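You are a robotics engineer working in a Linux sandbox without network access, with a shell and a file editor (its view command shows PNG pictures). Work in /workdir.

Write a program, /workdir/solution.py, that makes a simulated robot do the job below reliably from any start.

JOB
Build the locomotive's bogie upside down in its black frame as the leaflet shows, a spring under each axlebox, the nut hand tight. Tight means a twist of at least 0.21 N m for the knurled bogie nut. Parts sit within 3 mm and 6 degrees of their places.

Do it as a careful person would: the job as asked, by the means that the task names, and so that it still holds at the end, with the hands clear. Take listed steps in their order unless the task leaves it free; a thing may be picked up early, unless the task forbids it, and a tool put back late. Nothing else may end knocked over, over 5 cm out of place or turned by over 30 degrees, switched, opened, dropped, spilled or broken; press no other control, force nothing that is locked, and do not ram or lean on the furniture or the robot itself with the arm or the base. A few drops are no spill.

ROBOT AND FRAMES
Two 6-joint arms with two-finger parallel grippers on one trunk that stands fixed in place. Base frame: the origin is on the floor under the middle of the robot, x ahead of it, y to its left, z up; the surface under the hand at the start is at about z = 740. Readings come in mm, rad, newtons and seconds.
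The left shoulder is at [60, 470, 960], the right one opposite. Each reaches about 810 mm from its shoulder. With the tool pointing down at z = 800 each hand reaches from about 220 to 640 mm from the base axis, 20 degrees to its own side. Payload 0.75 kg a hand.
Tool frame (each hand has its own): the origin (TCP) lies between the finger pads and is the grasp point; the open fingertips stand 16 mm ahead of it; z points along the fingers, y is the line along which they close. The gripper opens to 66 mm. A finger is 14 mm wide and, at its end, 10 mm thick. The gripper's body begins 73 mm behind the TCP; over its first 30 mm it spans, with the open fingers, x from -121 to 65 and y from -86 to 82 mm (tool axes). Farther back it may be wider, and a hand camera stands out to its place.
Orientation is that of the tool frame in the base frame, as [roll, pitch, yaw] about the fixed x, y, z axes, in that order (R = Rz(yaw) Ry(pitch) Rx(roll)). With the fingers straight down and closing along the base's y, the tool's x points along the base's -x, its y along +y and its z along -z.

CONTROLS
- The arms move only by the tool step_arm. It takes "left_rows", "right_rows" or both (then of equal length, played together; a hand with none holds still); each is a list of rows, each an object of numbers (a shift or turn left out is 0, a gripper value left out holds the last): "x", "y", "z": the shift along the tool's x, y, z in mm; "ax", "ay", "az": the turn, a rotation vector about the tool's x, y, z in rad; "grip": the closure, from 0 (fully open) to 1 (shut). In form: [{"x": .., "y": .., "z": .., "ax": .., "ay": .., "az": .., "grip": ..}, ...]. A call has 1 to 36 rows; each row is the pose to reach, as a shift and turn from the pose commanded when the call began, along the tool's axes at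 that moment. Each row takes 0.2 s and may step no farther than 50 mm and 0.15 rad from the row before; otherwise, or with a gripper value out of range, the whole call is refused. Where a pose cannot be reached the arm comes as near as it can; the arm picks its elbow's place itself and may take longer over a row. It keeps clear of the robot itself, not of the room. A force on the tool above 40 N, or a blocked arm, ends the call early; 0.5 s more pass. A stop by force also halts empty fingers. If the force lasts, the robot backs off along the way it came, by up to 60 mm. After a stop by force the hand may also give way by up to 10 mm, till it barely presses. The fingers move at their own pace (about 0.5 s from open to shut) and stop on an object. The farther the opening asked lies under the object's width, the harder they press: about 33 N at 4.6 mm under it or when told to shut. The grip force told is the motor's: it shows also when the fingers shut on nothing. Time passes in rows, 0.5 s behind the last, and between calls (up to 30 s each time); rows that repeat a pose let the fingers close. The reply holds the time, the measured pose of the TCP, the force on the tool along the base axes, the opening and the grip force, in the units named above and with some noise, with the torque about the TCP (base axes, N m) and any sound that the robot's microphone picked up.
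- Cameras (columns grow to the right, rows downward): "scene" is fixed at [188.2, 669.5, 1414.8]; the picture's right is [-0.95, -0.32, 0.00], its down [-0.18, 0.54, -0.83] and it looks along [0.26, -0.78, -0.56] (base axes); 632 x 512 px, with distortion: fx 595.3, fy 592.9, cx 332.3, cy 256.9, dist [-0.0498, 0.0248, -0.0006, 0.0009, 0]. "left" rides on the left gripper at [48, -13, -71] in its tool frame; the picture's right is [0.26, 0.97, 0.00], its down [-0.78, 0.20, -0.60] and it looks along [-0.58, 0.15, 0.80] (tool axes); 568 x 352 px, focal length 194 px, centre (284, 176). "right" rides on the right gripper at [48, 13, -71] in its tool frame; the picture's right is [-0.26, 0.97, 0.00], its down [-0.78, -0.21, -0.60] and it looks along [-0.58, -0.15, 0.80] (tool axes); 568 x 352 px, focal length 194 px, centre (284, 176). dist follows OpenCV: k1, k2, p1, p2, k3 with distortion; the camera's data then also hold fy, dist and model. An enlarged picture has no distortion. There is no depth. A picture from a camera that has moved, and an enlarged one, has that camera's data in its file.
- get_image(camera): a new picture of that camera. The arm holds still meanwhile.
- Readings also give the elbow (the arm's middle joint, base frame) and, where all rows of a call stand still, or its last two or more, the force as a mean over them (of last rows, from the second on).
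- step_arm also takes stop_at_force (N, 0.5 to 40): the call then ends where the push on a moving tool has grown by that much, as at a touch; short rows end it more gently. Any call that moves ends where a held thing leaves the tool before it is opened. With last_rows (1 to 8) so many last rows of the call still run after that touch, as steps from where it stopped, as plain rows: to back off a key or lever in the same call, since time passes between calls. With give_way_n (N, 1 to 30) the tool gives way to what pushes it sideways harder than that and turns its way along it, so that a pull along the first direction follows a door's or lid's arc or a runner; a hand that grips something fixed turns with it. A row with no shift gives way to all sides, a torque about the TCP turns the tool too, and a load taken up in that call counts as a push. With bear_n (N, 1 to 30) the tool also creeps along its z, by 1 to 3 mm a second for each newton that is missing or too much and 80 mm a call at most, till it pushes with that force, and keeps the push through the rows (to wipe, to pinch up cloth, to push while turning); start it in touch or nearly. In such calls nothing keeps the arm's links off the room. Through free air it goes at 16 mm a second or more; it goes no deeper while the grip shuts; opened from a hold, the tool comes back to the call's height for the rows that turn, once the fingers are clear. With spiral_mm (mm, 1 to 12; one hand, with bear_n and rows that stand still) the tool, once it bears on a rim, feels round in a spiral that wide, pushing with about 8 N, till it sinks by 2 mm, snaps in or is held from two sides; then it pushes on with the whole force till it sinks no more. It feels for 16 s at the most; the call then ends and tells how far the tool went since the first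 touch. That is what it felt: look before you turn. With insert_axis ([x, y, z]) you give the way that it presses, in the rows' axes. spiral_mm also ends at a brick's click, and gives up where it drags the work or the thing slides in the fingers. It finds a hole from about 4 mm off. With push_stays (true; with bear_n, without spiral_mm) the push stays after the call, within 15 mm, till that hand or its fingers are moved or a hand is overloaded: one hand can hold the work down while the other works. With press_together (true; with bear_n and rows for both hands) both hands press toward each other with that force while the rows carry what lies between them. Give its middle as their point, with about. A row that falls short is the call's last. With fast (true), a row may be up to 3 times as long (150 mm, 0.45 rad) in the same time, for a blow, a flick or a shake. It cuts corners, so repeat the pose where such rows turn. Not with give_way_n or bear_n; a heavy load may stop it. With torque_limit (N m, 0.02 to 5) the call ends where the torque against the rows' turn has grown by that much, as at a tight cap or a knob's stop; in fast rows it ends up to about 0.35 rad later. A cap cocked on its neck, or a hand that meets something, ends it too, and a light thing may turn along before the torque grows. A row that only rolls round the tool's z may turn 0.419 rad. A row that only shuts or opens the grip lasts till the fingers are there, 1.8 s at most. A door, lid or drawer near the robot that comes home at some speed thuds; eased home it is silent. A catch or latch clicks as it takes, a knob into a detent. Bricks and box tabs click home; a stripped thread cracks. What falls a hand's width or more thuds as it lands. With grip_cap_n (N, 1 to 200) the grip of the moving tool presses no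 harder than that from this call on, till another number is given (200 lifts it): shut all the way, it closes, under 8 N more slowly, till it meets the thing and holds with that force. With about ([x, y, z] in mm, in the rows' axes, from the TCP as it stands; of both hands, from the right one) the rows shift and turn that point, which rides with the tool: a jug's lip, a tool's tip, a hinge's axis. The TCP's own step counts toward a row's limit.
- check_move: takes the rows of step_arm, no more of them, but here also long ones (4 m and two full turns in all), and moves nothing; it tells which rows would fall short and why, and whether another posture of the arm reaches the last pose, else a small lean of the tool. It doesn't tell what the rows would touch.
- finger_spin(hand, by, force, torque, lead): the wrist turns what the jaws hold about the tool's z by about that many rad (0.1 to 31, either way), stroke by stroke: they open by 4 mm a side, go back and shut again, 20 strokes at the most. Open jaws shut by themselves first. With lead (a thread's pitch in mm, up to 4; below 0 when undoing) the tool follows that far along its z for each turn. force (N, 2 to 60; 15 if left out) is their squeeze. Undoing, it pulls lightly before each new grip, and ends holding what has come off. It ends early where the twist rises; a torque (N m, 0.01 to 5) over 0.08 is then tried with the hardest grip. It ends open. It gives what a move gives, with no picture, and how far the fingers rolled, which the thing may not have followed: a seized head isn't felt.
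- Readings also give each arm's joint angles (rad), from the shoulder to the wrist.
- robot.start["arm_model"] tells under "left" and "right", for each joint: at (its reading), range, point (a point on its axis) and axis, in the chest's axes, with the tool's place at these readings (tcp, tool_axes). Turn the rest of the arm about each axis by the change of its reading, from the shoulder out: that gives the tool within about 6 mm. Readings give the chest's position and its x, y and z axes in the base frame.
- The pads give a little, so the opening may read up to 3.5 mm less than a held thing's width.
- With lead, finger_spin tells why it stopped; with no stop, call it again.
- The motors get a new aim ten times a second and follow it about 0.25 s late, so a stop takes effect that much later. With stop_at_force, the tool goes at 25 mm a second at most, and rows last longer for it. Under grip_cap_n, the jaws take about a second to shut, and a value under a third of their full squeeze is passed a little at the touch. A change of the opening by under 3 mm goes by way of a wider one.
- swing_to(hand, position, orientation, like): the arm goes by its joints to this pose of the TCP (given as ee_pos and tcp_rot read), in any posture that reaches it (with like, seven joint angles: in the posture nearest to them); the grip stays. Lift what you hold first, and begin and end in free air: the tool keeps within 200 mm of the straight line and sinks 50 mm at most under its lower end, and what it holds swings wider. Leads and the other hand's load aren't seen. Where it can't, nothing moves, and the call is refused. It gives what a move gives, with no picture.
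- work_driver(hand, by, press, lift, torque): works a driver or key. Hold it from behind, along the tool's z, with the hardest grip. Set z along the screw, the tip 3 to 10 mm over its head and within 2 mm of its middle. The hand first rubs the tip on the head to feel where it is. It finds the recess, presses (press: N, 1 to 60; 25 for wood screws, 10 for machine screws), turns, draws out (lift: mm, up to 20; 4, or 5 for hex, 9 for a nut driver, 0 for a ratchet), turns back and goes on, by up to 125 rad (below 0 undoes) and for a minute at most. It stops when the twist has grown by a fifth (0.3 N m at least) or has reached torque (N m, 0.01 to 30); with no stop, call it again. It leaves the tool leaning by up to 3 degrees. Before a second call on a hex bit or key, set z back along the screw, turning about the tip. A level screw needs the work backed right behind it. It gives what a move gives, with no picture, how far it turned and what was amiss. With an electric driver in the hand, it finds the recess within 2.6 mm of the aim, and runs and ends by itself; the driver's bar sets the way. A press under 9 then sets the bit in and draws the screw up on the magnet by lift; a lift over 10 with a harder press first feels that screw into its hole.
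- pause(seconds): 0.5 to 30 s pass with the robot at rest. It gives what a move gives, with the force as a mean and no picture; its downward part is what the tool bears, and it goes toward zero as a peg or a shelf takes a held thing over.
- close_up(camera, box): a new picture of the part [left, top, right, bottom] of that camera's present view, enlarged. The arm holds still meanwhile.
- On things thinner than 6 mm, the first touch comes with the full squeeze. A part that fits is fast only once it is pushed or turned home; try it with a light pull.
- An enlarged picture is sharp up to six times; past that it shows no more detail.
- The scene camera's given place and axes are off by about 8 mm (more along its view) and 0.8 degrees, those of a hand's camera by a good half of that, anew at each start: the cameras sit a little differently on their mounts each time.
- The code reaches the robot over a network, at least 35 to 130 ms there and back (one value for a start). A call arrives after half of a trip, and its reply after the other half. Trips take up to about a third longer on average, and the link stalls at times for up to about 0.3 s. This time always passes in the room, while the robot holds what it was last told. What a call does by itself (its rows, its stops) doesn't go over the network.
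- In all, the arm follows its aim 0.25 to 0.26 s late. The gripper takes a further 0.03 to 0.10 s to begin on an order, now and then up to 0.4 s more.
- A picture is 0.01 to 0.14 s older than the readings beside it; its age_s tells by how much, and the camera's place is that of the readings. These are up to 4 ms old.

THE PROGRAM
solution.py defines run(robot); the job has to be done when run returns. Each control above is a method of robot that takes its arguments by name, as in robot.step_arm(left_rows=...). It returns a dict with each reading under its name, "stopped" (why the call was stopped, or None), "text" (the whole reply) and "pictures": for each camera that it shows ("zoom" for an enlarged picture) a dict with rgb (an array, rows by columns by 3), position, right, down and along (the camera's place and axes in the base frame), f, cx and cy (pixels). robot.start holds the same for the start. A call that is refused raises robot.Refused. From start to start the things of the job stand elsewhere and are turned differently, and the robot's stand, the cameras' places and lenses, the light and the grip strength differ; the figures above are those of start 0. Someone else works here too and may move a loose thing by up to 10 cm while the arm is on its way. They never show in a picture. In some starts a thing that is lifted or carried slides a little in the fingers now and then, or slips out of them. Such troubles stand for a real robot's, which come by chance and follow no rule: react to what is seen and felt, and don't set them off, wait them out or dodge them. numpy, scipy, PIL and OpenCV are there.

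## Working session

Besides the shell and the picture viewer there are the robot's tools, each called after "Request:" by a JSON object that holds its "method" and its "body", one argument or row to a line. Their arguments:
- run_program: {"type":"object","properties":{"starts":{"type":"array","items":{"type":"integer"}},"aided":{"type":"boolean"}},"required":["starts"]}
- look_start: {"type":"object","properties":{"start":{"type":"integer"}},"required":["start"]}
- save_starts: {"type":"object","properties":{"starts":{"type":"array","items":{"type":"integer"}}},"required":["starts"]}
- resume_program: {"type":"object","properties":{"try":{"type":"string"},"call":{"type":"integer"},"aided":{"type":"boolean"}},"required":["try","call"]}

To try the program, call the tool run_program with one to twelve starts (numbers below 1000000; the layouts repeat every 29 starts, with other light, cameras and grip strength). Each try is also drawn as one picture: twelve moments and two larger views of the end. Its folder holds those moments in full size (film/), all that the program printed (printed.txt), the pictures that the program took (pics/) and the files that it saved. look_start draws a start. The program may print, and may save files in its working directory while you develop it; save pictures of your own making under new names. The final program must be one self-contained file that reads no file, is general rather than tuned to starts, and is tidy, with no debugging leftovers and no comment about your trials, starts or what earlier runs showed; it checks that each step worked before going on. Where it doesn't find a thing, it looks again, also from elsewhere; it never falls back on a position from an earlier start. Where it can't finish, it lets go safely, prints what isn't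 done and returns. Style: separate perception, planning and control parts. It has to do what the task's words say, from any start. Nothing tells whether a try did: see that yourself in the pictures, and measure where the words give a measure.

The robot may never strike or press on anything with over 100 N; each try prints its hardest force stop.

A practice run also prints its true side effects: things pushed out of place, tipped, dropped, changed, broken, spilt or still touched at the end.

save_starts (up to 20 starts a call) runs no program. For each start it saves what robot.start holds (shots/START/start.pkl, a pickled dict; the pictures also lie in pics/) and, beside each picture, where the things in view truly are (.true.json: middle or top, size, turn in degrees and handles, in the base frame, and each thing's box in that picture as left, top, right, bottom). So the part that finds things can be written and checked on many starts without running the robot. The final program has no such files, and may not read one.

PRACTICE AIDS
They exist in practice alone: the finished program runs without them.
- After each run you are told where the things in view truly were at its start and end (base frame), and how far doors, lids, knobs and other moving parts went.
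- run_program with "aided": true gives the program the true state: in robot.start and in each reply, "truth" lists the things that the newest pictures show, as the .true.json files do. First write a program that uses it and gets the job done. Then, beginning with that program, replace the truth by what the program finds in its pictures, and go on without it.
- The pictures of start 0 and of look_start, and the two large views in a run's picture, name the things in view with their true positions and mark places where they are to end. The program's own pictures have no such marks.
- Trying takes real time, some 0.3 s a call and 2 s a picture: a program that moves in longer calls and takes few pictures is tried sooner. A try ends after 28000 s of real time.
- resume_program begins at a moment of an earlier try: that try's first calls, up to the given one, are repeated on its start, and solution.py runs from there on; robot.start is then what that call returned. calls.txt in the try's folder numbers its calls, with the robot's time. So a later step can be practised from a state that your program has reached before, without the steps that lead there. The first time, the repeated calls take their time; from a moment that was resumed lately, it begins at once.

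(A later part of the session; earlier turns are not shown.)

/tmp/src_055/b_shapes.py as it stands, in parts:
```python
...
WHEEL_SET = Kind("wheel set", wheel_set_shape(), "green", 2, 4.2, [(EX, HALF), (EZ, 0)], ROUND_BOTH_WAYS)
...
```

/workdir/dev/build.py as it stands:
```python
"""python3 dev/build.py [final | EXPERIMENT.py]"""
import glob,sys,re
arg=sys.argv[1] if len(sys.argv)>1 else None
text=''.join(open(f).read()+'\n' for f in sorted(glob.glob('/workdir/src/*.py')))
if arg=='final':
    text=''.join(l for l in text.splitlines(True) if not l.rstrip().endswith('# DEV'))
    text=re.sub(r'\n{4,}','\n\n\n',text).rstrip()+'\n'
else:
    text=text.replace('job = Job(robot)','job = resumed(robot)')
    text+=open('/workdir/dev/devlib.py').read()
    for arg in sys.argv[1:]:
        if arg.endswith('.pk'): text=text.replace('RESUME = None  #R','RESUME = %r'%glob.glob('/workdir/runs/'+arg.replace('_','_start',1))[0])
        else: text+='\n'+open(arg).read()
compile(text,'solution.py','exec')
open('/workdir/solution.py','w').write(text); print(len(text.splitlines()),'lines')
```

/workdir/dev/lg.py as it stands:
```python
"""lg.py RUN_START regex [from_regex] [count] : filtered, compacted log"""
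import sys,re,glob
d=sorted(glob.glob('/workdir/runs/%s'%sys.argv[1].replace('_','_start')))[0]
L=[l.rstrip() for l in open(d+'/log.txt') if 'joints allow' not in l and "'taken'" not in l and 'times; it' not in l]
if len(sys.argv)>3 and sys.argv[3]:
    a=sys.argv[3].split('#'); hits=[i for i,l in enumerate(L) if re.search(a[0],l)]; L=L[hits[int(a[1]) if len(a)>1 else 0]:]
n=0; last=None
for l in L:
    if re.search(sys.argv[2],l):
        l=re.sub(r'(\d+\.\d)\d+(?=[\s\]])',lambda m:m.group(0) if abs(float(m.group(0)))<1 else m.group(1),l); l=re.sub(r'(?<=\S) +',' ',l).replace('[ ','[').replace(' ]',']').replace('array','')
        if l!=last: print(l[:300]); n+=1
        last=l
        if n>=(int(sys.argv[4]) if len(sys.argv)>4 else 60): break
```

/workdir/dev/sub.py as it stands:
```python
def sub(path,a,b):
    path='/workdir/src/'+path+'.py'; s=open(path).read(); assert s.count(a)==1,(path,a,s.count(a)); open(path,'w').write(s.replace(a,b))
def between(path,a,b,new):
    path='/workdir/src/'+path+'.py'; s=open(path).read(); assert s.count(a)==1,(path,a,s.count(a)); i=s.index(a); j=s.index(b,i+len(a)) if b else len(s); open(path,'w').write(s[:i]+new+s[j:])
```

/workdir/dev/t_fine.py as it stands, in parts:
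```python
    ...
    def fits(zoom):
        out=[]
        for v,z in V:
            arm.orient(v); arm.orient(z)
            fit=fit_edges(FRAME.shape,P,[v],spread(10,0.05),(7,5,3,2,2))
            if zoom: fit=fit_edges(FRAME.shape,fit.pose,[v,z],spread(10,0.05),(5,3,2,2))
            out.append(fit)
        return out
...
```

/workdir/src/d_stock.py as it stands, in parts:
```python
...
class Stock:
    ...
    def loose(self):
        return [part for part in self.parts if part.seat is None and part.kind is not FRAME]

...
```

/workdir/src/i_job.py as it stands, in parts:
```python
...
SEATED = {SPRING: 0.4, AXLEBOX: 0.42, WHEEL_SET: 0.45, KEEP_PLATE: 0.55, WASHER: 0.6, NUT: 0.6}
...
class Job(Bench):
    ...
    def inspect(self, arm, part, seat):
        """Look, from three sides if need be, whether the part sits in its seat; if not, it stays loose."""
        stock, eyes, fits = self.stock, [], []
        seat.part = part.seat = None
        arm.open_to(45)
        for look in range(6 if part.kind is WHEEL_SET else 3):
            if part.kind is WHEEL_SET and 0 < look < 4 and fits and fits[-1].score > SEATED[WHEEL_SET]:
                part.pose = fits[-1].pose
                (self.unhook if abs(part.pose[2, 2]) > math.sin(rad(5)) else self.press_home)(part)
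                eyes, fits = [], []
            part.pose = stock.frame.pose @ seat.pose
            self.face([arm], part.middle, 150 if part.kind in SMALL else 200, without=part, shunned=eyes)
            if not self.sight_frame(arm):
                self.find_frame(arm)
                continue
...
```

```bash
cd /workdir && python3 dev/lg.py 061_51 'PLAN|hoist|STOP|TROUBLE|LEAVE|heave|anew|UNDO|SEATED|down|BARRED|LEVELLED|PRESSED|held|frame' | cut -c1-200; python3 dev/lg.py 055_51 'SEATED' | cut -c1-150 | head -12
```

```text
PLAN parts board right table [544.8 3.3 740.] [519.7 -11.1 740.] cost 1.2 lean [0. 0.] 7.0 21.0 21.0 [-35. -100. 27.2] t 827.0 cpu 8.3
PLAN wheel set right seat [605.5 -0.89 790.0] [485.6 -315.9 793.7] cost 7.5 lean [52.5 7.3] 11.0 25.0 31.0 [11.8 47.5 30.6] t 865.8 cpu 11.2
  frame 0.79 529 [1.9 -0.58 -0.15 0.28 -0.46 -0.63] z 744.01
    heave [0.74 2.0 9.0] [-1.5, -0.2, -11.0]
    heave [0.05 -0.03 3.1] [-1.9, -0.8, -10.4]
    heave [0.46 -1.2 -1.3] [-2.6, -0.8, -10.0]
  hoist [568.0 -24.3 844.4] [0.56 1.1 0.67 0.77 1.0 1.7] 1.6 [9.3, 6.6, -15.4]
  hoist [400.1 -126.0 899.5] [0.56 1.1 0.67 0.74 2.1 1.0] 0.22 [14.5, 8.1, -12.3]
  hoist [398.0 -126.1 1054.4] [0.57 0.81 0.61 0.73 2.1 1.0] -0.31 [2.1, 1.7, -10.3]
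  hoist [384.5 -116.0 923.4] [0.56 0.84 1.0 0.72 1.8 1.0] -0.5 [3.3, 1.4, -0.5]
  held 0.72 428 [1.0 0.01 -0.89 0.06 0. 0.32]
  frame 0.85 370 [-0.03 -0.71 1.5 -0.24 0.12 0.2] z 745.52
  held 0.72 435 [0.06 -0.03 0.03 0.02 0. -0.04]
  frame 0.8 418 [0.34 0.12 -0.86 0.04 -0.06 0.07] z 744.66
  held 0.72 435 [-0.01 0. 0.03 0. 0. -0.03]
  frame 0.8 416 [-0.14 0.53 -0.5 -0.05 -0.06 0.06] z 744.16
  down 9.47
  frame 0.76 754 [-0.52 0.49 -0.19 0.26 0.2 0.17] z 743.97
  SEATED wheel set 0.69 526 [-0.69 -0.68 -1.5 3.7 0.65 -1.6]
  PRESSED 4.1 [0.3, 0.6, 7.5]
  frame 0.78 1053 [0.75 0.7 -0.35 -0.17 0.28 0.25] z 743.62
  SEATED wheel set 0.69 540 [-0.09 -0.28 -1.6 3.7 0.66 -0.99]
  PRESSED 4.0 [-1.4, -0.3, 11.0]
  frame 0.78 1066 [0.12 0.19 -0.22 -0.01 -0.03 -0.05] z 743.4
  SEATED wheel set 0.71 509 [1.7 -0.23 -1.6 3.5 0.65 2.3]
  PRESSED 4.2 [-5.6, -2.6, 9.7]
  frame 0.78 1050 [0.06 -0.19 -0.04 0.01 0.04 -0.02] z 743.36
  SEATED wheel set 0.71 526 [1.7 -0.06 -1.6 3.5 0.64 2.3]
  frame 0.7 1106 [-0.45 -0.17 -0.2 -0.24 0.17 0.32] z 743.16
  SEATED wheel set 0.58 577 [2.0 1.5 -2.1 1.0 0.19 1.3]
  SEATED spring 0.55 130 [0.47 -0.12 -1.2 -1.4 -3.3 0.02]
  SEATED spring 0.66 134 [0.03 0.22 -0.01 1.0 -0.33 0.01]
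  SEATED spring 0.61 125 [-0.39 0. -1. 0.04 -0.4 0.]
  SEATED spring 0.62 131 [-0.3 -0.09 -4. -2.4 -0.61 -0.01]
  SEATED spring 0.57 206 [-0.82 0.38 0.2 2.1 6.2 -0.06]
  SEATED spring 0.71 203 [0.14 0.63 1.9 0.06 0.17 -0.]
  SEATED axlebox 0.7 419 [0.07 -0.34 -1.0 -0.97 1.2 -0.15]
  SEATED axlebox 0.61 413 [0.65 -0.11 -0.14 -1.2 -0.71 -0.04]
  SEATED axlebox 0.65 413 [-0.07 0.17 -0.25 -0.47 -1.0 -0.03]
  SEATED axlebox 0.64 413 [0.59 0.15 -1.0 -0.23 -1.5 0.1]
  SEATED wheel set 0.71 568 [0.39 0.66 0.02 -0.09 -0.02 -0.07]
  SEATED wheel set 0.49 517 [0.11 -3.1 1.1 3.6 0.63 -0.13]
```

View /workdir/runs/061_start51/film.png

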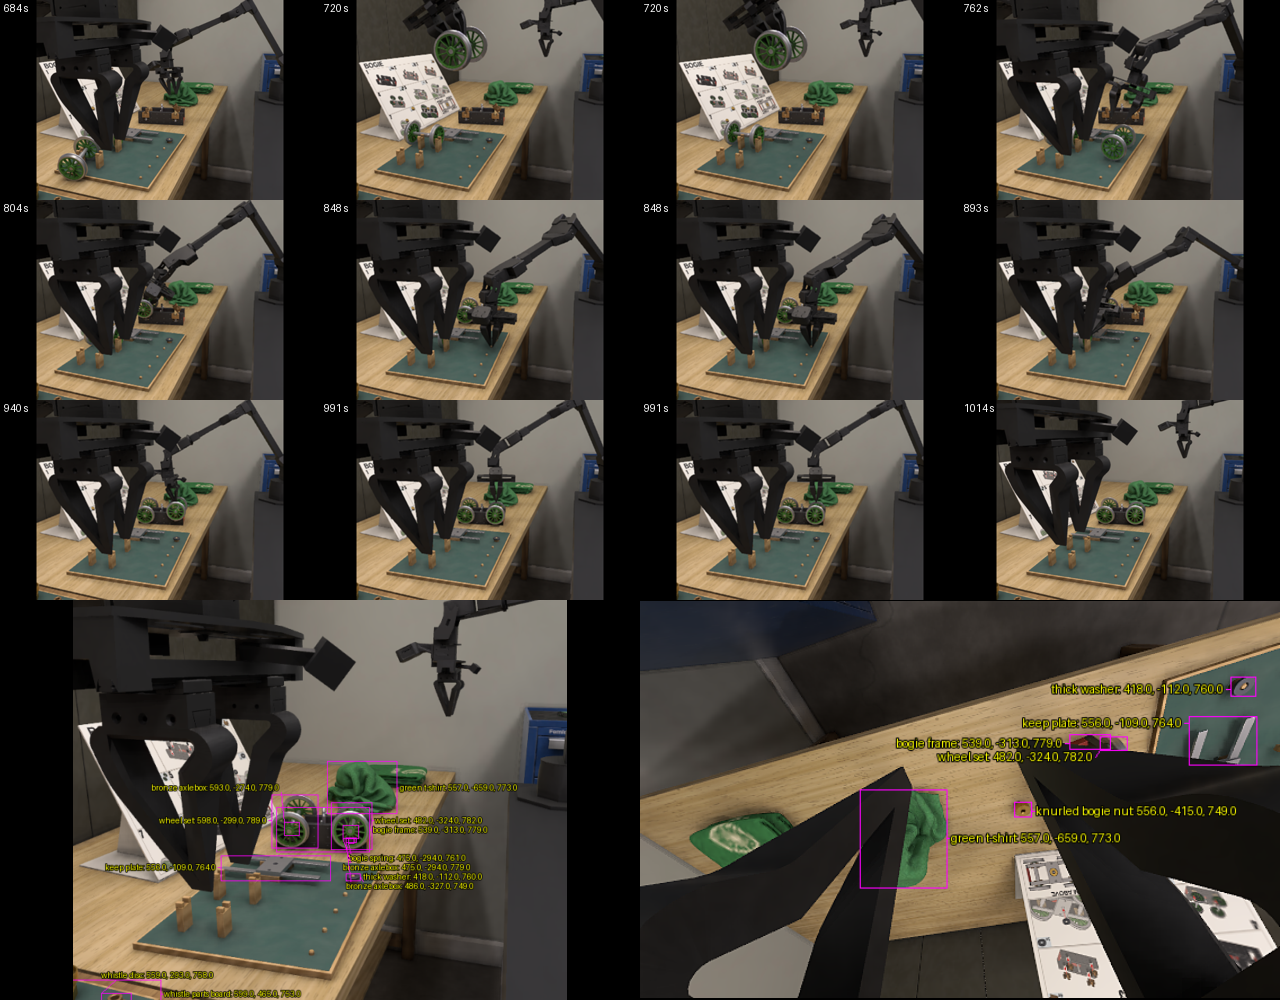

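```bash
cd /workdir && python3 - <<'E'
exec(open('dev/sub.py').read())
sub('i_job','''        for look in range(6 if part.kind is WHEEL_SET else 3):
            if part.kind is WHEEL_SET and 0 < look < 4 and fits and fits[-1].score > SEATED[WHEEL_SET]:''','''        for _ in range(4 if part.kind is WHEEL_SET else 3):
            if part.kind is WHEEL_SET and fits and fits[-1].score > SEATED[WHEEL_SET]:''')
sub('i_job','''        """Look, from three sides if need be, whether the part sits in its seat; if not, it stays loose."""''','''        """Look, from several sides if need be, whether the part sits in its seat; if not, it stays loose.

        A wheel set that shows askew is helped home between the looks.
        """''')
E
python3 dev/build.py; df -h /workdir | tail -1; du -sh runs
```

```text
3481 lines
/dev/vda        252G  7.7G   74G  10% /
6.2G	runs
```

Request:
{"method": "run_program", "body": {
  "starts": [58,59,60,61,62,63,64,65,66,67]
}}

```text
start 58: the program ran to its end; ended at 1286 s after 756 calls; force stops 0; side effects: none; picture: runs/062_start58/film.png
truly, at the start (base frame, mm): bogie frame middle [499.0, -334.0, 779.0], turned -14.0 degrees; bogie spring middle [357.0, 21.0, 757.0], turned 173.0 degrees; bronze axlebox middle [377.0, 73.0, 761.0], turned -30.0 degrees; bogie spring middle [283.0, 34.0, 746.0], turned -90.0 degrees; bronze axlebox middle [509.0, -159.0, 751.0], turned 3.0 degrees; bogie spring middle [385.0, 112.0, 757.0], turned -91.0 degrees; bronze axlebox middle [587.0, 23.0, 751.0], turned -115.0 degrees; bogie spring middle [283.0, 67.0, 746.0], turned -90.0 degrees; bronze axlebox middle [413.0, 204.0, 761.0], turned 25.0 degrees; wheel set middle [514.0, 220.0, 783.0], turned 138.0 degrees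; wheel set middle [495.0, 64.0, 791.0], turned -90.0 degrees; keep plate middle [475.0, -50.0, 764.0], turned 0.0 degrees; thick washer middle [337.0, -45.0, 760.0], turned -90.0 degrees; knurled bogie nut middle [322.0, -259.0, 749.0], turned 37.0 degrees; bogie parts board middle [437.0, 45.0, 766.0], turned -90.0 degrees; whistle disc middle [459.0, 343.0, 758.0], turned -90.0 degrees
truly, at the end (base frame, mm): bogie frame middle [498.0, -334.0, 779.0], turned -14.0 degrees; bronze axlebox middle [447.0, -291.0, 779.0], turned -14.0 degrees; bronze axlebox middle [433.0, -349.0, 779.0], turned -14.0 degrees; bogie spring middle [564.0, -320.0, 761.0], turned 0.0 degrees; bronze axlebox middle [564.0, -320.0, 779.0], turned 166.0 degrees; bronze axlebox middle [549.0, -378.0, 779.0], turned 166.0 degrees; wheel set middle [556.0, -350.0, 784.0], turned -14.0 degrees; wheel set middle [440.0, -321.0, 784.0], turned -14.0 degrees; keep plate middle [498.0, -335.0, 796.0], turned -14.0 degrees; thick washer middle [499.0, -334.0, 802.0], turned -120.0 degrees; knurled bogie nut middle [498.0, -334.0, 813.0], turned 3.0 degrees; valve bonnet middle [463.0, 465.0, 768.0], turned -90.0 degrees; pivot pin middle [460.0, 530.0, 761.0], turned -90.0 degrees; copper washer middle [463.0, 400.0, 759.0], turned -90.0 degrees; green t-shirt middle [457.0, -609.0, 773.0]; whistle disc middle [459.0, 343.0, 758.0], turned -90.0 degrees
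The bogie is built and its nut is tight.

start 59: the program ran to its end; ended at 1637 s after 884 calls; force stops 0; side effects: none; picture: runs/062_start59/film.png
truly, at the start (base frame, mm): bogie frame middle [538.0, -312.0, 779.0], turned -115.0 degrees; bronze axlebox middle [397.0, 54.0, 761.0], turned -69.0 degrees; bogie spring middle [346.0, 20.0, 747.0], turned -72.0 degrees; bronze axlebox middle [450.0, 248.0, 749.0], turned -171.0 degrees; bogie spring middle [525.0, -142.0, 747.0], turned 34.0 degrees; bronze axlebox middle [333.0, 136.0, 751.0], turned 109.0 degrees; bogie spring middle [579.0, -166.0, 747.0], turned -35.0 degrees; bronze axlebox middle [395.0, 99.0, 761.0], turned -168.0 degrees; wheel set middle [545.0, 170.0, 791.0], turned -90.0 degrees; wheel set middle [545.0, 65.0, 791.0], turned -90.0 degrees; keep plate middle [525.0, -50.0, 764.0], turned 0.0 degrees; thick washer middle [387.0, -45.0, 760.0], turned -90.0 degrees; knurled bogie nut middle [347.0, -176.0, 749.0], turned 84.0 degrees; bogie parts board middle [487.0, 45.0, 766.0], turned -90.0 degrees; whistle bowl middle [577.0, 345.0, 799.0], turned -90.0 degrees
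truly, at the end (base frame, mm): bogie frame middle [537.0, -312.0, 779.0], turned -115.0 degrees; bronze axlebox middle [535.0, -245.0, 779.0], turned 65.0 degrees; bogie spring middle [535.0, -245.0, 761.0], turned -8.0 degrees; bronze axlebox middle [539.0, -379.0, 779.0], turned 65.0 degrees; bronze axlebox middle [485.0, -354.0, 779.0], turned 65.0 degrees; bronze axlebox middle [589.0, -270.0, 779.0], turned 65.0 degrees; wheel set middle [512.0, -366.0, 784.0], turned 65.0 degrees; wheel set middle [561.0, -258.0, 784.0], turned -115.0 degrees; keep plate middle [537.0, -312.0, 796.0], turned -115.0 degrees; thick washer middle [537.0, -312.0, 802.0], turned -129.0 degrees; knurled bogie nut middle [537.0, -312.0, 813.0], turned 43.0 degrees; valve bonnet middle [513.0, 465.0, 768.0], turned -90.0 degrees; pivot pin middle [510.0, 530.0, 761.0], turned -90.0 degrees; copper washer middle [513.0, 400.0, 759.0], turned -90.0 degrees; green t-shirt middle [507.0, -609.0, 773.0]; whistle disc middle [509.0, 343.0, 758.0], turned -90.0 degrees
The bogie is built and its nut is tight.

start 60: the program ran to its end; ended at 1670 s after 976 calls; force stops 0; side effects: none; picture: runs/062_start60/film.png
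truly, at the start (base frame, mm): bogie frame middle [512.0, -227.0, 779.0], turned 10.0 degrees; bogie spring middle [343.0, -9.0, 747.0], turned -158.0 degrees; bronze axlebox middle [400.0, 175.0, 761.0], turned 74.0 degrees; bogie spring middle [341.0, 114.0, 747.0], turned 149.0 degrees; bronze axlebox middle [642.0, 153.0, 751.0], turned 94.0 degrees; bogie spring middle [345.0, 199.0, 746.0], turned 90.0 degrees; bronze axlebox middle [427.0, 104.0, 761.0], turned -15.0 degrees; bogie spring middle [323.0, -105.0, 747.0], turned 114.0 degrees; bronze axlebox middle [317.0, 238.0, 751.0], turned -118.0 degrees; wheel set middle [545.0, 169.0, 791.0], turned -90.0 degrees; wheel set middle [545.0, 64.0, 791.0], turned -90.0 degrees; keep plate middle [525.0, -50.0, 764.0], turned 0.0 degrees; thick washer middle [387.0, -45.0, 760.0], turned -90.0 degrees; knurled bogie nut middle [479.0, -128.0, 759.0], turned 7.0 degrees; bogie parts board middle [487.0, 45.0, 766.0], turned -90.0 degrees; bogie leaflet middle [754.0, -100.0, 873.0], turned -89.0 degrees
truly, at the end (base frame, mm): bogie frame middle [511.0, -227.0, 779.0], turned 10.0 degrees; bronze axlebox middle [575.0, -247.0, 779.0], turned 10.0 degrees; bogie spring middle [447.0, -208.0, 761.0], turned 84.0 degrees; bronze axlebox middle [457.0, -267.0, 779.0], turned 10.0 degrees; bogie spring middle [457.0, -268.0, 761.0], turned 55.0 degrees; bronze axlebox middle [565.0, -188.0, 779.0], turned 10.0 degrees; bronze axlebox middle [447.0, -208.0, 779.0], turned -170.0 degrees; wheel set middle [452.0, -239.0, 784.0], turned 10.0 degrees; wheel set middle [571.0, -218.0, 784.0], turned 10.0 degrees; keep plate middle [512.0, -227.0, 796.0], turned -170.0 degrees; thick washer middle [512.0, -227.0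, 802.0], turned -125.0 degrees; knurled bogie nut middle [511.0, -227.0, 813.0], turned 26.0 degrees; valve bonnet middle [513.0, 465.0, 768.0], turned -90.0 degrees; pivot pin middle [510.0, 530.0, 761.0], turned -90.0 degrees; copper washer middle [513.0, 400.0, 759.0], turned -90.0 degrees; green t-shirt middle [507.0, -609.0, 773.0]
The bogie is built and its nut is tight.

start 61: the program ran to its end; ended at 1290 s after 745 calls; force stops 0; side effects: none; picture: runs/062_start61/film.png
truly, at the start (base frame, mm): bogie frame middle [393.0, -369.0, 779.0], turned -94.0 degrees; bogie spring middle [261.0, -135.0, 747.0], turned 82.0 degrees; bronze axlebox middle [407.0, 32.0, 761.0], turned 99.0 degrees; bogie spring middle [279.0, -59.0, 747.0], turned -13.0 degrees; bronze axlebox middle [475.0, -166.0, 761.0], turned -131.0 degrees; bogie spring middle [511.0, -232.0, 747.0], turned 158.0 degrees; bronze axlebox middle [568.0, -198.0, 756.0], turned -121.0 degrees; bogie spring middle [580.0, 87.0, 747.0], turned 152.0 degrees; bronze axlebox middle [290.0, 179.0, 751.0], turned -26.0 degrees; wheel set middle [495.0, 119.0, 791.0], turned -90.0 degrees; wheel set middle [495.0, 14.0, 791.0], turned -90.0 degrees; keep plate middle [475.0, -100.0, 764.0], turned 0.0 degrees; thick washer middle [337.0, -95.0, 760.0], turned -90.0 degrees; knurled bogie nut middle [378.0, -166.0, 759.0], turned 178.0 degrees; green t-shirt middle [457.0, -659.0, 773.0]; bogie parts board middle [437.0, -5.0, 766.0], turned -90.0 degrees
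truly, at the end (base frame, mm): bogie frame middle [393.0, -369.0, 779.0], turned -94.0 degrees; bronze axlebox middle [427.0, -311.0, 779.0], turned -94.0 degrees; bogie spring middle [359.0, -426.0, 761.0], turned -146.0 degrees; bronze axlebox middle [419.0, -431.0, 779.0], turned -94.0 degrees; bronze axlebox middle [359.0, -427.0, 779.0], turned -94.0 degrees; wheel set middle [389.0, -429.0, 784.0], turned -93.0 degrees; wheel set middle [397.0, -309.0, 784.0], turned -94.0 degrees; keep plate middle [392.0, -369.0, 796.0], turned -94.0 degrees; thick washer middle [393.0, -369.0, 802.0], turned -155.0 degrees; knurled bogie nut middle [393.0, -369.0, 813.0], turned 107.0 degrees; pivot pin middle [460.0, 480.0, 761.0], turned -90.0 degrees; valve bonnet middle [463.0, 415.0, 768.0], turned -90.0 degrees; copper washer middle [463.0, 350.0, 759.0], turned -90.0 degrees; whistle parts board middle [499.0, 465.0, 753.0], turned -90.0 degrees; spacer sleeve middle [533.0, 430.0, 771.0], turned -90.0 degrees; whistle bell middle [533.0, 365.0, 773.0], turned -90.0 degrees
The bogie is built and its nut is tight.

start 62: the program ran to its end; ended at 1466 s after 834 calls; force stops 0; side effects: none; picture: runs/062_start62/film.png
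truly, at the start (base frame, mm): bogie frame middle [405.0, -324.0, 779.0], turned -48.0 degrees; bogie spring middle [524.0, 31.0, 757.0], turned -3.0 degrees; bronze axlebox middle [392.0, 154.0, 761.0], turned -180.0 degrees; bogie spring middle [477.0, -148.0, 746.0], turned -174.0 degrees; bronze axlebox middle [580.0, 215.0, 758.0], turned -167.0 degrees; bogie spring middle [594.0, 134.0, 747.0], turned -140.0 degrees; bronze axlebox middle [293.0, 90.0, 757.0], turned -176.0 degrees; bogie spring middle [537.0, -115.0, 757.0], turned 84.0 degrees; bronze axlebox middle [414.0, -144.0, 758.0], turned 87.0 degrees; wheel set middle [477.0, 268.0, 779.0], turned 94.0 degrees; wheel set middle [435.0, 113.0, 789.0], turned -90.0 degrees; keep plate middle [475.0, -50.0, 764.0], turned 0.0 degrees; thick washer middle [337.0, -45.0, 760.0], turned -90.0 degrees; knurled bogie nut middle [334.0, -171.0, 749.0], turned -26.0 degrees; bogie parts board middle [437.0, 45.0, 766.0], turned -90.0 degrees; green t-shirt middle [457.0, -609.0, 773.0]
truly, at the end (base frame, mm): bogie frame middle [404.0, -325.0, 779.0], turned -48.0 degrees; bronze axlebox middle [422.0, -390.0, 779.0], turned 132.0 degrees; bronze axlebox middle [466.0, -350.0, 779.0], turned 132.0 degrees; bronze axlebox middle [386.0, -261.0, 779.0], turned -48.0 degrees; bogie spring middle [386.0, -261.0, 761.0], turned -6.0 degrees; bronze axlebox middle [342.0, -300.0, 779.0], turned -48.0 degrees; wheel set middle [444.0, -371.0, 784.0], turned 131.0 degrees; wheel set middle [365.0, -280.0, 784.0], turned 131.0 degrees; keep plate middle [404.0, -325.0, 796.0], turned 131.0 degrees; thick washer middle [404.0, -325.0, 802.0], turned -107.0 degrees; knurled bogie nut middle [404.0, -325.0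, 813.0], turned -49.0 degrees; valve bonnet middle [463.0, 465.0, 768.0], turned -90.0 degrees; pivot pin middle [460.0, 530.0, 761.0], turned -90.0 degrees; copper washer middle [463.0, 400.0, 759.0], turned -90.0 degrees; green t-shirt middle [457.0, -609.0, 773.0]; whistle bell middle [533.0, 415.0, 773.0], turned -90.0 degrees
The bogie is built and its nut is tight.

start 63: the program ran to its end; ended at 1259 s after 733 calls; force stops 0; side effects: none; picture: runs/062_start63/film.png
truly, at the start (base frame, mm): bogie frame middle [458.0, -433.0, 779.0], turned 80.0 degrees; bogie spring middle [376.0, 39.0, 757.0], turned 127.0 degrees; bronze axlebox middle [321.0, 106.0, 761.0], turned -166.0 degrees; bogie spring middle [278.0, -268.0, 747.0], turned 121.0 degrees; bronze axlebox middle [315.0, 45.0, 761.0], turned 21.0 degrees; bogie spring middle [368.0, 105.0, 757.0], turned 139.0 degrees; bronze axlebox middle [519.0, -252.0, 751.0], turned 8.0 degrees; bogie spring middle [394.0, -209.0, 757.0], turned -110.0 degrees; bronze axlebox middle [399.0, -12.0, 761.0], turned 27.0 degrees; wheel set middle [547.0, 140.0, 779.0], turned 73.0 degrees; wheel set middle [495.0, -36.0, 791.0], turned -90.0 degrees; keep plate middle [475.0, -150.0, 764.0], turned 0.0 degrees; thick washer middle [337.0, -145.0, 760.0], turned -90.0 degrees; knurled bogie nut middle [312.0, -334.0, 749.0], turned -101.0 degrees; bogie parts board middle [437.0, -55.0, 766.0], turned -90.0 degrees; whistle disc middle [459.0, 243.0, 758.0], turned -90.0 degrees
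truly, at the end (base frame, mm): bogie frame middle [456.0, -434.0, 779.0], turned 80.0 degrees; bogie spring middle [415.0, -487.0, 761.0], turned 146.0 degrees; bronze axlebox middle [475.0, -498.0, 779.0], turned 80.0 degrees; bronze axlebox middle [416.0, -488.0, 779.0], turned 80.0 degrees; bogie spring middle [475.0, -498.0, 761.0], turned 127.0 degrees; bronze axlebox middle [497.0, -380.0, 779.0], turned 80.0 degrees; wheel set middle [444.0, -493.0, 784.0], turned -100.0 degrees; wheel set middle [467.0, -374.0, 784.0], turned -100.0 degrees; keep plate middle [456.0, -434.0, 796.0], turned -100.0 degrees; thick washer middle [456.0, -434.0, 802.0], turned -147.0 degrees; knurled bogie nut middle [456.0, -434.0, 813.0], turned -163.0 degrees; pivot pin middle [460.0, 430.0, 761.0], turned -90.0 degrees; valve bonnet middle [463.0, 365.0, 768.0], turned -90.0 degrees; whistle parts board middle [499.0, 415.0, 753.0], turned -90.0 degrees; spacer sleeve middle [533.0, 380.0, 771.0], turned -90.0 degrees; acorn nut middle [539.0, 437.0, 763.0], turned -90.0 degrees
The bogie is built and its nut is tight.

start 64: the program ran to its end; ended at 1216 s after 701 calls; force stops 0; side effects: none; picture: runs/062_start64/film.png
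truly, at the start (base frame, mm): bogie frame middle [366.0, -264.0, 779.0], turned 10.0 degrees; bogie spring middle [287.0, 65.0, 747.0], turned 30.0 degrees; bronze axlebox middle [294.0, 143.0, 758.0], turned -25.0 degrees; bogie spring middle [341.0, 51.0, 757.0], turned -148.0 degrees; bronze axlebox middle [412.0, -165.0, 749.0], turned -152.0 degrees; bogie spring middle [553.0, -188.0, 747.0], turned 8.0 degrees; bronze axlebox middle [396.0, 251.0, 751.0], turned -164.0 degrees; bogie spring middle [382.0, 24.0, 757.0], turned -117.0 degrees; bronze axlebox middle [341.0, -173.0, 751.0], turned 44.0 degrees; wheel set middle [536.0, 194.0, 783.0], turned -172.0 degrees; wheel set middle [495.0, 64.0, 791.0], turned -90.0 degrees; keep plate middle [475.0, -50.0, 764.0], turned 0.0 degrees; thick washer middle [337.0, -45.0, 760.0], turned -90.0 degrees; knurled bogie nut middle [278.0, 21.0, 749.0], turned 79.0 degrees; bogie parts board middle [437.0, 45.0, 766.0], turned -90.0 degrees; bogie leaflet middle [721.0, -183.0, 873.0], turned -81.0 degrees
truly, at the end (base frame, mm): bogie frame middle [364.0, -265.0, 779.0], turned 10.0 degrees; bronze axlebox middle [300.0, -245.0, 779.0], turned -170.0 degrees; bogie spring middle [310.0, -304.0, 761.0], turned -64.0 degrees; bronze axlebox middle [428.0, -284.0, 779.0], turned 10.0 degrees; bronze axlebox middle [311.0, -304.0, 779.0], turned -170.0 degrees; bronze axlebox middle [418.0, -225.0, 779.0], turned 10.0 degrees; wheel set middle [305.0, -274.0, 784.0], turned 10.0 degrees; wheel set middle [423.0, -255.0, 784.0], turned 10.0 degrees; keep plate middle [365.0, -265.0, 796.0], turned 10.0 degrees; thick washer middle [365.0, -264.0, 802.0], turned -96.0 degrees; knurled bogie nut middle [364.0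, -265.0, 813.0], turned 95.0 degrees; valve bonnet middle [463.0, 465.0, 768.0], turned -90.0 degrees; pivot pin middle [460.0, 530.0, 761.0], turned -90.0 degrees; copper washer middle [463.0, 400.0, 759.0], turned -90.0 degrees; green t-shirt middle [457.0, -609.0, 773.0]; whistle disc middle [459.0, 343.0, 758.0], turned -90.0 degrees
The bogie is built and its nut is tight.

start 65: the program ran to its end; ended at 1502 s after 904 calls; force stops 0; side effects: none; picture: runs/062_start65/film.png
truly, at the start (base frame, mm): bogie frame middle [491.0, -363.0, 779.0], turned -163.0 degrees; bogie spring middle [592.0, 164.0, 757.0], turned 152.0 degrees; bronze axlebox middle [405.0, 247.0, 751.0], turned 104.0 degrees; bogie spring middle [583.0, 235.0, 747.0], turned 51.0 degrees; bronze axlebox middle [341.0, -56.0, 757.0], turned 38.0 degrees; bogie spring middle [358.0, -157.0, 747.0], turned -40.0 degrees; bronze axlebox middle [354.0, 216.0, 761.0], turned -83.0 degrees; bogie spring middle [442.0, 255.0, 747.0], turned -27.0 degrees; bronze axlebox middle [605.0, 60.0, 761.0], turned 91.0 degrees; wheel set middle [501.0, 145.0, 789.0], turned -1.0 degrees; wheel set middle [468.0, -219.0, 779.0], turned 43.0 degrees; keep plate middle [525.0, -50.0, 764.0], turned 0.0 degrees; thick washer middle [387.0, -45.0, 760.0], turned -90.0 degrees; knurled bogie nut middle [316.0, 74.0, 749.0], turned 49.0 degrees; bogie parts board middle [487.0, 45.0, 766.0], turned -90.0 degrees; whistle disc middle [509.0, 343.0, 758.0], turned -90.0 degrees
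truly, at the end (base frame, mm): bogie frame middle [491.0, -364.0, 779.0], turned -163.0 degrees; bogie spring middle [442.0, -410.0, 761.0], turned 151.0 degrees; bronze axlebox middle [557.0, -375.0, 779.0], turned 17.0 degrees; bogie spring middle [425.0, -353.0, 761.0], turned 164.0 degrees; bronze axlebox middle [425.0, -352.0, 779.0], turned 17.0 degrees; wheel set middle [433.0, -381.0, 784.0], turned 17.0 degrees; wheel set middle [549.0, -347.0, 784.0], turned 17.0 degrees; keep plate middle [491.0, -364.0, 796.0], turned -163.0 degrees; thick washer middle [491.0, -364.0, 802.0], turned -135.0 degrees; knurled bogie nut middle [491.0, -364.0, 813.0], turned 30.0 degrees; valve bonnet middle [513.0, 465.0, 768.0], turned -90.0 degrees; pivot pin middle [510.0, 530.0, 761.0], turned -90.0 degrees; copper washer middle [513.0, 400.0, 759.0], turned -90.0 degrees; green t-shirt middle [507.0, -609.0, 773.0]; whistle disc middle [509.0, 343.0, 758.0], turned -90.0 degrees; whistle parts board middle [549.0, 515.0, 753.0], turned -90.0 degrees
The bogie is built and its nut is tight.

start 66: the program ran to its end; ended at 1797 s after 1053 calls; force stops 0; side effects: bg wheels0 on the floor; picture: runs/062_start66/film.png
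truly, at the start (base frame, mm): bogie frame middle [515.0, -372.0, 779.0], turned 162.0 degrees; bogie spring middle [373.0, 241.0, 746.0], turned 179.0 degrees; bronze axlebox middle [380.0, 153.0, 761.0], turned 41.0 degrees; bogie spring middle [337.0, 274.0, 747.0], turned -26.0 degrees; bronze axlebox middle [541.0, 256.0, 751.0], turned 171.0 degrees; bogie spring middle [597.0, -130.0, 757.0], turned 136.0 degrees; bronze axlebox middle [329.0, -45.0, 751.0], turned -69.0 degrees; bogie spring middle [501.0, -147.0, 747.0], turned -94.0 degrees; bronze axlebox middle [325.0, 63.0, 751.0], turned -130.0 degrees; wheel set middle [545.0, 169.0, 791.0], turned -90.0 degrees; wheel set middle [545.0, 64.0, 791.0], turned -90.0 degrees; keep plate middle [525.0, -50.0, 764.0], turned 0.0 degrees; thick washer middle [387.0, -45.0, 760.0], turned -90.0 degrees; knurled bogie nut middle [580.0, -267.0, 749.0], turned 175.0 degrees; bogie parts board middle [487.0, 45.0, 766.0], turned -90.0 degrees
truly, at the end (base frame, mm): bogie frame middle [515.0, -372.0, 779.0], turned 162.0 degrees; bronze axlebox middle [563.0, -418.0, 779.0], turned 162.0 degrees; bronze axlebox middle [581.0, -361.0, 779.0], turned 163.0 degrees; bronze axlebox middle [449.0, -382.0, 779.0], turned 162.0 degrees; bronze axlebox middle [467.0, -325.0, 779.0], turned -18.0 degrees; wheel set middle [458.0, -353.0, 784.0], turned 162.0 degrees; keep plate middle [527.0, -49.0, 764.0], turned 0.0 degrees; thick washer middle [389.0, -44.0, 760.0], turned -90.0 degrees; knurled bogie nut middle [580.0, -267.0, 749.0], turned 175.0 degrees; valve bonnet middle [513.0, 465.0, 768.0], turned -90.0 degrees; pivot pin middle [510.0, 530.0, 761.0], turned -90.0 degrees; copper washer middle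 [513.0, 400.0, 759.0], turned -90.0 degrees; green t-shirt middle [507.0, -609.0, 773.0]; whistle disc middle [509.0, 343.0, 758.0], turned -90.0 degrees; whistle parts board middle [549.0, 515.0, 753.0], turned -90.0 degrees; whistle bell middle [583.0, 415.0, 773.0], turned -90.0 degrees
Not done: the wheel set could not be fitted. Still to be fitted: wheel set, keep plate, washer, nut

start 67: the program ran to its end; ended at 1443 s after 860 calls; force stops 0; side effects: none; picture: runs/062_start67/film.png
truly, at the start (base frame, mm): bogie frame middle [573.0, -409.0, 779.0], turned -179.0 degrees; bogie spring middle [504.0, 120.0, 757.0], turned -46.0 degrees; bronze axlebox middle [375.0, 81.0, 749.0], turned 57.0 degrees; bogie spring middle [391.0, -97.0, 747.0], turned 127.0 degrees; bronze axlebox middle [555.0, 81.0, 761.0], turned 28.0 degrees; bogie spring middle [378.0, -197.0, 747.0], turned 166.0 degrees; bronze axlebox middle [475.0, -284.0, 751.0], turned -67.0 degrees; bogie spring middle [493.0, -229.0, 747.0], turned 95.0 degrees; bronze axlebox middle [381.0, -155.0, 751.0], turned 109.0 degrees; wheel set middle [631.0, 209.0, 779.0], turned -100.0 degrees; wheel set middle [595.0, 14.0, 791.0], turned -90.0 degrees; keep plate middle [575.0, -100.0, 764.0], turned 0.0 degrees; thick washer middle [437.0, -95.0, 760.0], turned -90.0 degrees; knurled bogie nut middle [476.0, 28.0, 759.0], turned 52.0 degrees; valve bonnet middle [563.0, 415.0, 768.0], turned -90.0 degrees; whistle parts board middle [599.0, 465.0, 753.0], turned -90.0 degrees
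truly, at the end (base frame, mm): bogie frame middle [567.0, -410.0, 779.0], turned -179.0 degrees; bogie spring middle [507.0, -440.0, 761.0], turned -17.0 degrees; bronze axlebox middle [506.0, -380.0, 779.0], turned -179.0 degrees; bogie spring middle [506.0, -381.0, 761.0], turned 128.0 degrees; bronze axlebox middle [507.0, -441.0, 779.0], turned 1.0 degrees; bronze axlebox middle [627.0, -439.0, 779.0], turned -179.0 degrees; wheel set middle [507.0, -410.0, 784.0], turned 1.0 degrees; wheel set middle [627.0, -410.0, 784.0], turned -179.0 degrees; keep plate middle [566.0, -410.0, 796.0], turned -179.0 degrees; thick washer middle [567.0, -410.0, 802.0], turned -136.0 degrees; knurled bogie nut middle [567.0, -410.0, 813.0], turned -11.0 degrees; pivot pin middle [560.0, 480.0, 761.0], turned -90.0 degrees; valve bonnet middle [563.0, 415.0, 768.0], turned -90.0 degrees; copper washer middle [563.0, 350.0, 759.0], turned -90.0 degrees; whistle parts board middle [599.0, 465.0, 753.0], turned -90.0 degrees; green t-shirt middle [557.0, -659.0, 773.0]
The bogie is built and its nut is tight.
```

```bash
cd /workdir; python3 dev/lg.py 062_66 'PLAN|hoist|STOP|TROUBLE|LEAVE|heave|LOST|SEATED|down|BARRED|held|sight|grip|!!' 'PLAN wheel' 60 | cut -c1-200
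```

```text
PLAN wheel set right seat [544.9 60. 791.5] [453.2 -356.8 791.2] cost 5.1 lean [49.1 22.8] 13.0 27.0 33.0 [-0. 0. 6.] t 759.7 cpu 120.1
  sight 0.67 False [547.1 60.9 789.5] [2.2 0.89 -2.0]
  grip 0.93 12.4 13.0 [2.4 0.56 2.5 1.3 -2.4 -2.2]
    heave [-1.3 1.3 -2.2] [-0.5, -0.2, -10.7]
  !! 492 step_arm stopped in row 16 (right hand): the held thing left the tool; the commanded {}
      rows 492 right 25 STOP [561.6 71.9 876.7] 0.0
TROUBLE the wheel set has left the fingers
LOST wheel set [561.5 76.9 872.0]
PLAN wheel set left table [553.3 81.6 784.9] [400. 32. 788.6] cost 2.6 lean [21.7 21.0] 13.0 27.0 33.0 [0. 0. 6.] t 812.0 cpu 123.6
  sight 0.65 False [554.4 84.3 788.1] [1.0 2.6 3.2]
  grip 5.1 27.0 13.0 [1.9 -0.97 5.1 -0.52 -1.2 -0.16]
PLAN wheel set left table [546.4 164.8 791.8] [400. 32. 788.6] cost 1.4 lean [27.1 26.8] 13.0 27.0 33.0 [0. 0. 6.] t 837.5 cpu 125.7
  sight 0.69 False [546.8 166.3 790.3] [0.31 1.5 -1.4]
  grip -0.05 12.6 13.0 [1.8 0.51 2.5 -1.2 -0.99 0.79]
    heave [0.12 2.1 2.3] [8.6, -4.0, -14.0]
    heave [0.79 0.1 0.51] [5.3, -2.5, -13.2]
  held 0.5 348 [-0.35 0.02 -1.1 -0.03 0.69 -0.06]
PLAN wheel set right seat [401.2 31.2 788.6] [453.4 -357.0 790.9] cost 1.8 lean [21.0 14.4] 13.0 27.0 33.0 [-0. -0. 6.] t 802.2 cpu 128.1
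  sight 0.71 False [408.2 31.7 788.1] [6.9 0.56 -0.57]
  grip -1.4 12.8 13.0 [0.17 0.49 -1.4 0.45 -0.47 0.04]
    heave [0.4 -0.27 6.2] [3.4, 4.7, -12.8]
    heave [-0.3 -0.12 -0.48] [1.7, 1.0, -11.7]
  hoist [414.6 47.4 860.0] [1.0 0.87 0.92 -0.28 0.99 -0.24] 1.0 [0.7, -1.1, -5.7]
  !! 559 step_arm stopped in row 1 (right hand): the held thing left the tool; the commanded {}
      rows 559 right 16 STOP [414.8 47.2 860.3] 0.2
TROUBLE the wheel set has left the fingers
  !! 561 step_arm None {'heard': 'thud, thud'}
LOST wheel set [416.2 48.0 856.1]
PLAN wheel set left table [554.4 84.3 788.1] [400. 32. 788.6] cost 2.7 lean [21.3 21.0] 13.0 27.0 33.0 [-0. -0. 6.] t 1178.1 cpu 167.0
  sight 0.67 False [553.5 83.4 788.3] [-0.92 -0.89 0.18]
  grip -0.89 12.5 13.0 [-0.7 0.42 -0.88 -0.24 -0.01 0.06]
    heave [-1.2 0.68 2.0] [0.7, -0.4, -10.9]
    heave [-0.81 0.73 -0.54] [1.8, -2.9, -11.3]
  hoist [567.5 77.5 874.5] [-0.62 0.94 0.73 -0.11 1.1 2.7] 1.3 [-2.1, 1.6, -11.1]
  hoist [385.7 140.2 925.9] [-0.62 0.93 0.73 -0.46 2.1 2.7] -0.05 [10.8, -7.9, -9.5]
  hoist [379.0 146.5 1084.4] [-0.62 0.61 0.67 -0.46 2.1 2.7] -1.1 [16.5, -11.1, -1.3]
  hoist [364.1 143.2 951.4] [-0.62 0.65 1.1 -0.46 1.8 2.7] -1.0 [0.7, 0.2, 0.6]
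  held 0.67 398 [0.4 0.08 -0.26 0.03 0.05 -0.12]
PLAN wheel set right seat [400.3 31.6 788.6] [452.2 -356.3 790.6] cost 1.8 lean [21.0 14.8] 13.0 27.0 33.0 [-0. -0. 6.] t 1231.7 cpu 170.5
  sight 0.73 False [395.9 35.7 787.8] [-4.4 4.1 -0.78]
  grip 0.73 12.4 13.0 [-0.81 -0.72 -0.06 0.02 -0.12 -0.1]
    heave [1.6 -0.83 3.0] [2.5, 2.8, -11.2]
    heave [-0.93 0.05 -2.8] [-0.5, -0.6, -10.7]
  hoist [401.5 45.0 849.1] [1.0 0.87 0.94 -0.29 1.0 -0.22] 1.0 [1.2, 1.4, -11.9]
  hoist [377.8 -108.0 889.5] [1.0 0.87 0.93 -0.58 1.8 -0.22] -0.07 [6.1, 10.4, -9.7]
  hoist [378.0 -107.9 1056.7] [1.0 0.54 0.9 -0.58 1.8 -0.22] -1.0 [6.9, 14.5, -2.2]
  hoist [366.0 -136.1 913.5] [1.0 0.57 1.3 -0.58 1.5 -0.22] -1.2 [-0.6, 0.9, -0.8]
  held 0.61 336 [0.5 -0.14 -0.48 0.02 0.09 0.07]
  held 0.63 336 [0.01 -0.01 0.06 0. 0.03 0.]
  held 0.62 337 [-0.01 -0.02 -0.03 0.01 -0.02 0.04]
  down 8.04
  SEATED wheel set 0.74 493 [0.63 -0.09 -0.82 -0.37 0.12 -0.04]
```

View /workdir/runs/062_start66/film.png

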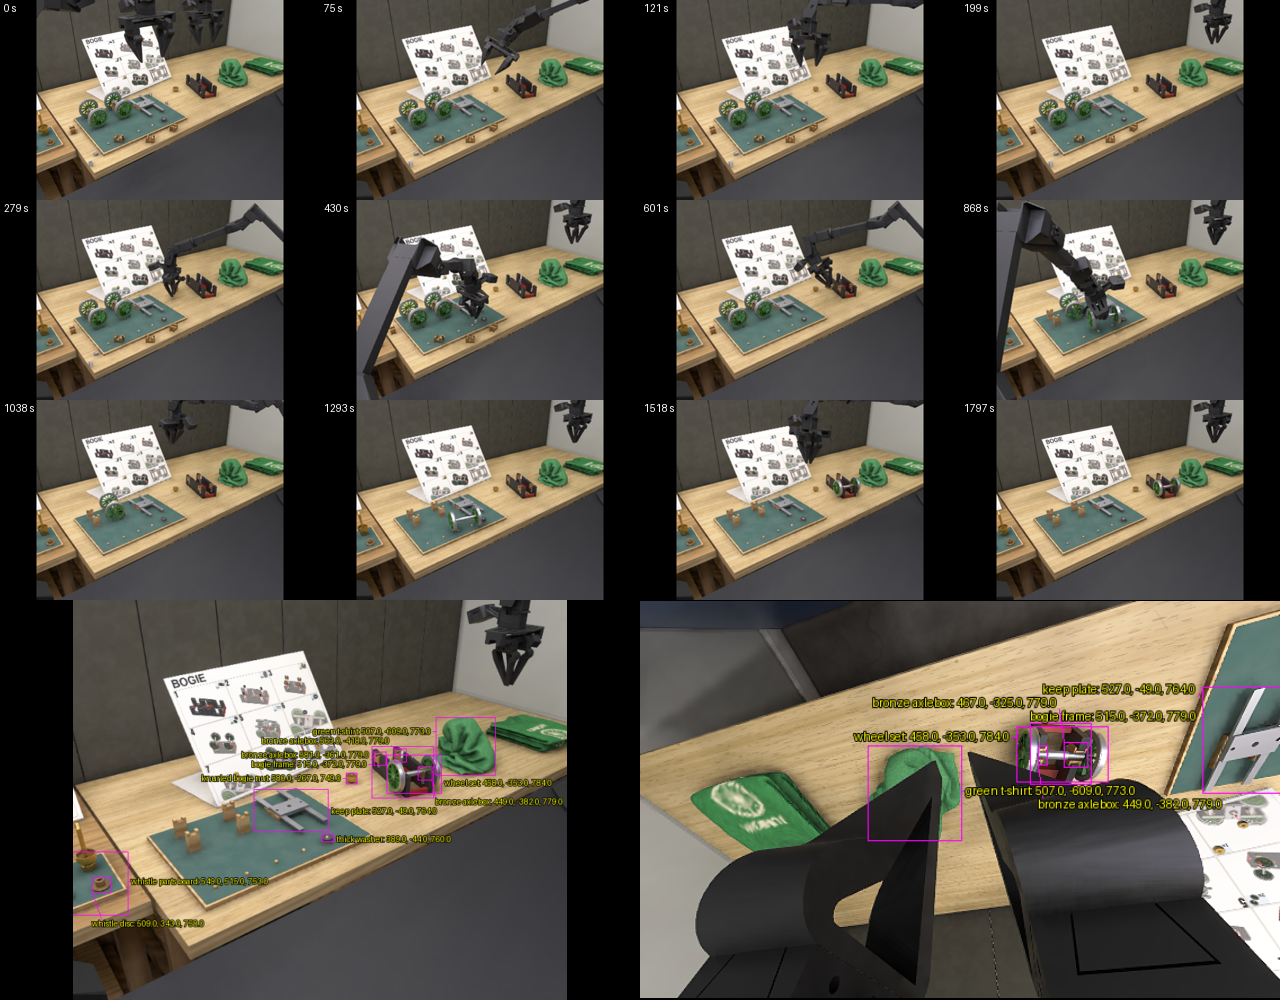

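```bash
cd /workdir && for d in runs/04[3-9]_* runs/05[0345]_* runs/062_*; do r=$(basename $d | sed 's/_start/_/'); python3 dev/lg.py $r 'PLAN|left the|LOST' 2>/dev/null | awk -v r=$r '/^PLAN/{p=$0} /left the/{ if (p!=q) {print r, substr(p,1,100); q=p; f=1} } /^LOST/{if(f){print "      ", $0; f=0}}'; done; ls -d runs/04[3-9]_* runs/05[0345]_* runs/062_* | wc -l
```

```text
043_1 PLAN nut right seat [351.1 -170.6 749.] [545.3 -301.7 820.0] cost 0.21 lean [0.15 0.39] 27.8 41.8 36
       LOST nut [554.2 -320.9 844.6]
043_7 PLAN axlebox left table [407.5 248.0 751.0] [416. -16. 761.] cost 1.0 lean [14.9 15.] 18.6 32.6 27.6
       LOST axlebox [425.5 211.4 887.3]
048_5 PLAN keep plate right seat [399.8 -127.6 754.] [486.9 -448.8 793.2] cost 0.95 lean [0. 0.78] 44.0 58
       LOST keep plate [474.8 -491.8 967.8]
050_3 PLAN axlebox right table askew [571.1 -200.6 756.2] [560. -320. 751.] cost 7.3 lean [2.7 22.5] 29.4 
       LOST axlebox [570.3 -204.0 830.9]
050_3 PLAN axlebox right seat [562.3 -201.0 753.0] [429.0 -313.5 780.3] cost 2.1 lean [2.9 7.1] 18.6 26.6 
       LOST axlebox [543.5 -217.7 852.7]
053_15 PLAN axlebox right seat [370.1 0.27 751.0] [580.2 -265.6 778.6] cost 0.39 lean [0.05 0.24] 18.6 32.6
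       LOST axlebox [381.4 -7.9 844.7]
055_46 PLAN axlebox right seat [383.8 -16.6 761.] [306.7 -436.2 781.3] cost 0.40 lean [0. 0.43] 18.6 32.6 2
       LOST axlebox [418.2 -103.2 849.9]
055_46 PLAN wheel set right seat [498.2 15.6 791.4] [333.2 -447.0 791.5] cost 2.4 lean [33.4 14.4] 13.0 27.
       LOST wheel set [512.8 30.4 870.2]
055_50 PLAN axlebox right seat [368.4 -0.2 761.] [386.0 -426.6 779.5] cost 1.3 lean [0. 0.04] 18.6 26.6 27.
062_60 PLAN axlebox left table [403.9 175.4 761.0] [416. 0. 761.] cost 1.2 lean [7.6 7.5] 30.0 44.0 39.0 [-
       LOST axlebox [421.0 129.0 844.0]
062_60 PLAN keep plate right seat [623.1 -448.5 744.] [517.9 -227.0 796.3] cost 0.97 lean [0. 0.61] 44.0 58
       LOST keep plate [626.9 -448.4 756.0]
062_60 PLAN nut right seat [484.1 -127.8 759.] [518.0 -226.4 821.4] cost 0.21 lean [0.14 0.26] 27.8 41.8 36
       LOST nut [501.2 -176.6 854.7]
062_63 PLAN wheel set right seat [368.6 15.0 788.6] [441.0 -498.8 788.6] cost 0.65 lean [30. 0.35] 13.0 27.
       LOST wheel set [405.3 -23.9 891.1]
062_66 PLAN wheel set right seat [544.9 60. 791.5] [453.2 -356.8 791.2] cost 5.1 lean [49.1 22.8] 13.0 27.0
       LOST wheel set [561.5 76.9 872.0]
062_66 PLAN wheel set right seat [401.2 31.2 788.6] [453.4 -357.0 790.9] cost 1.8 lean [21.0 14.4] 13.0 27.
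       LOST wheel set [416.2 48.0 856.1]
67
```

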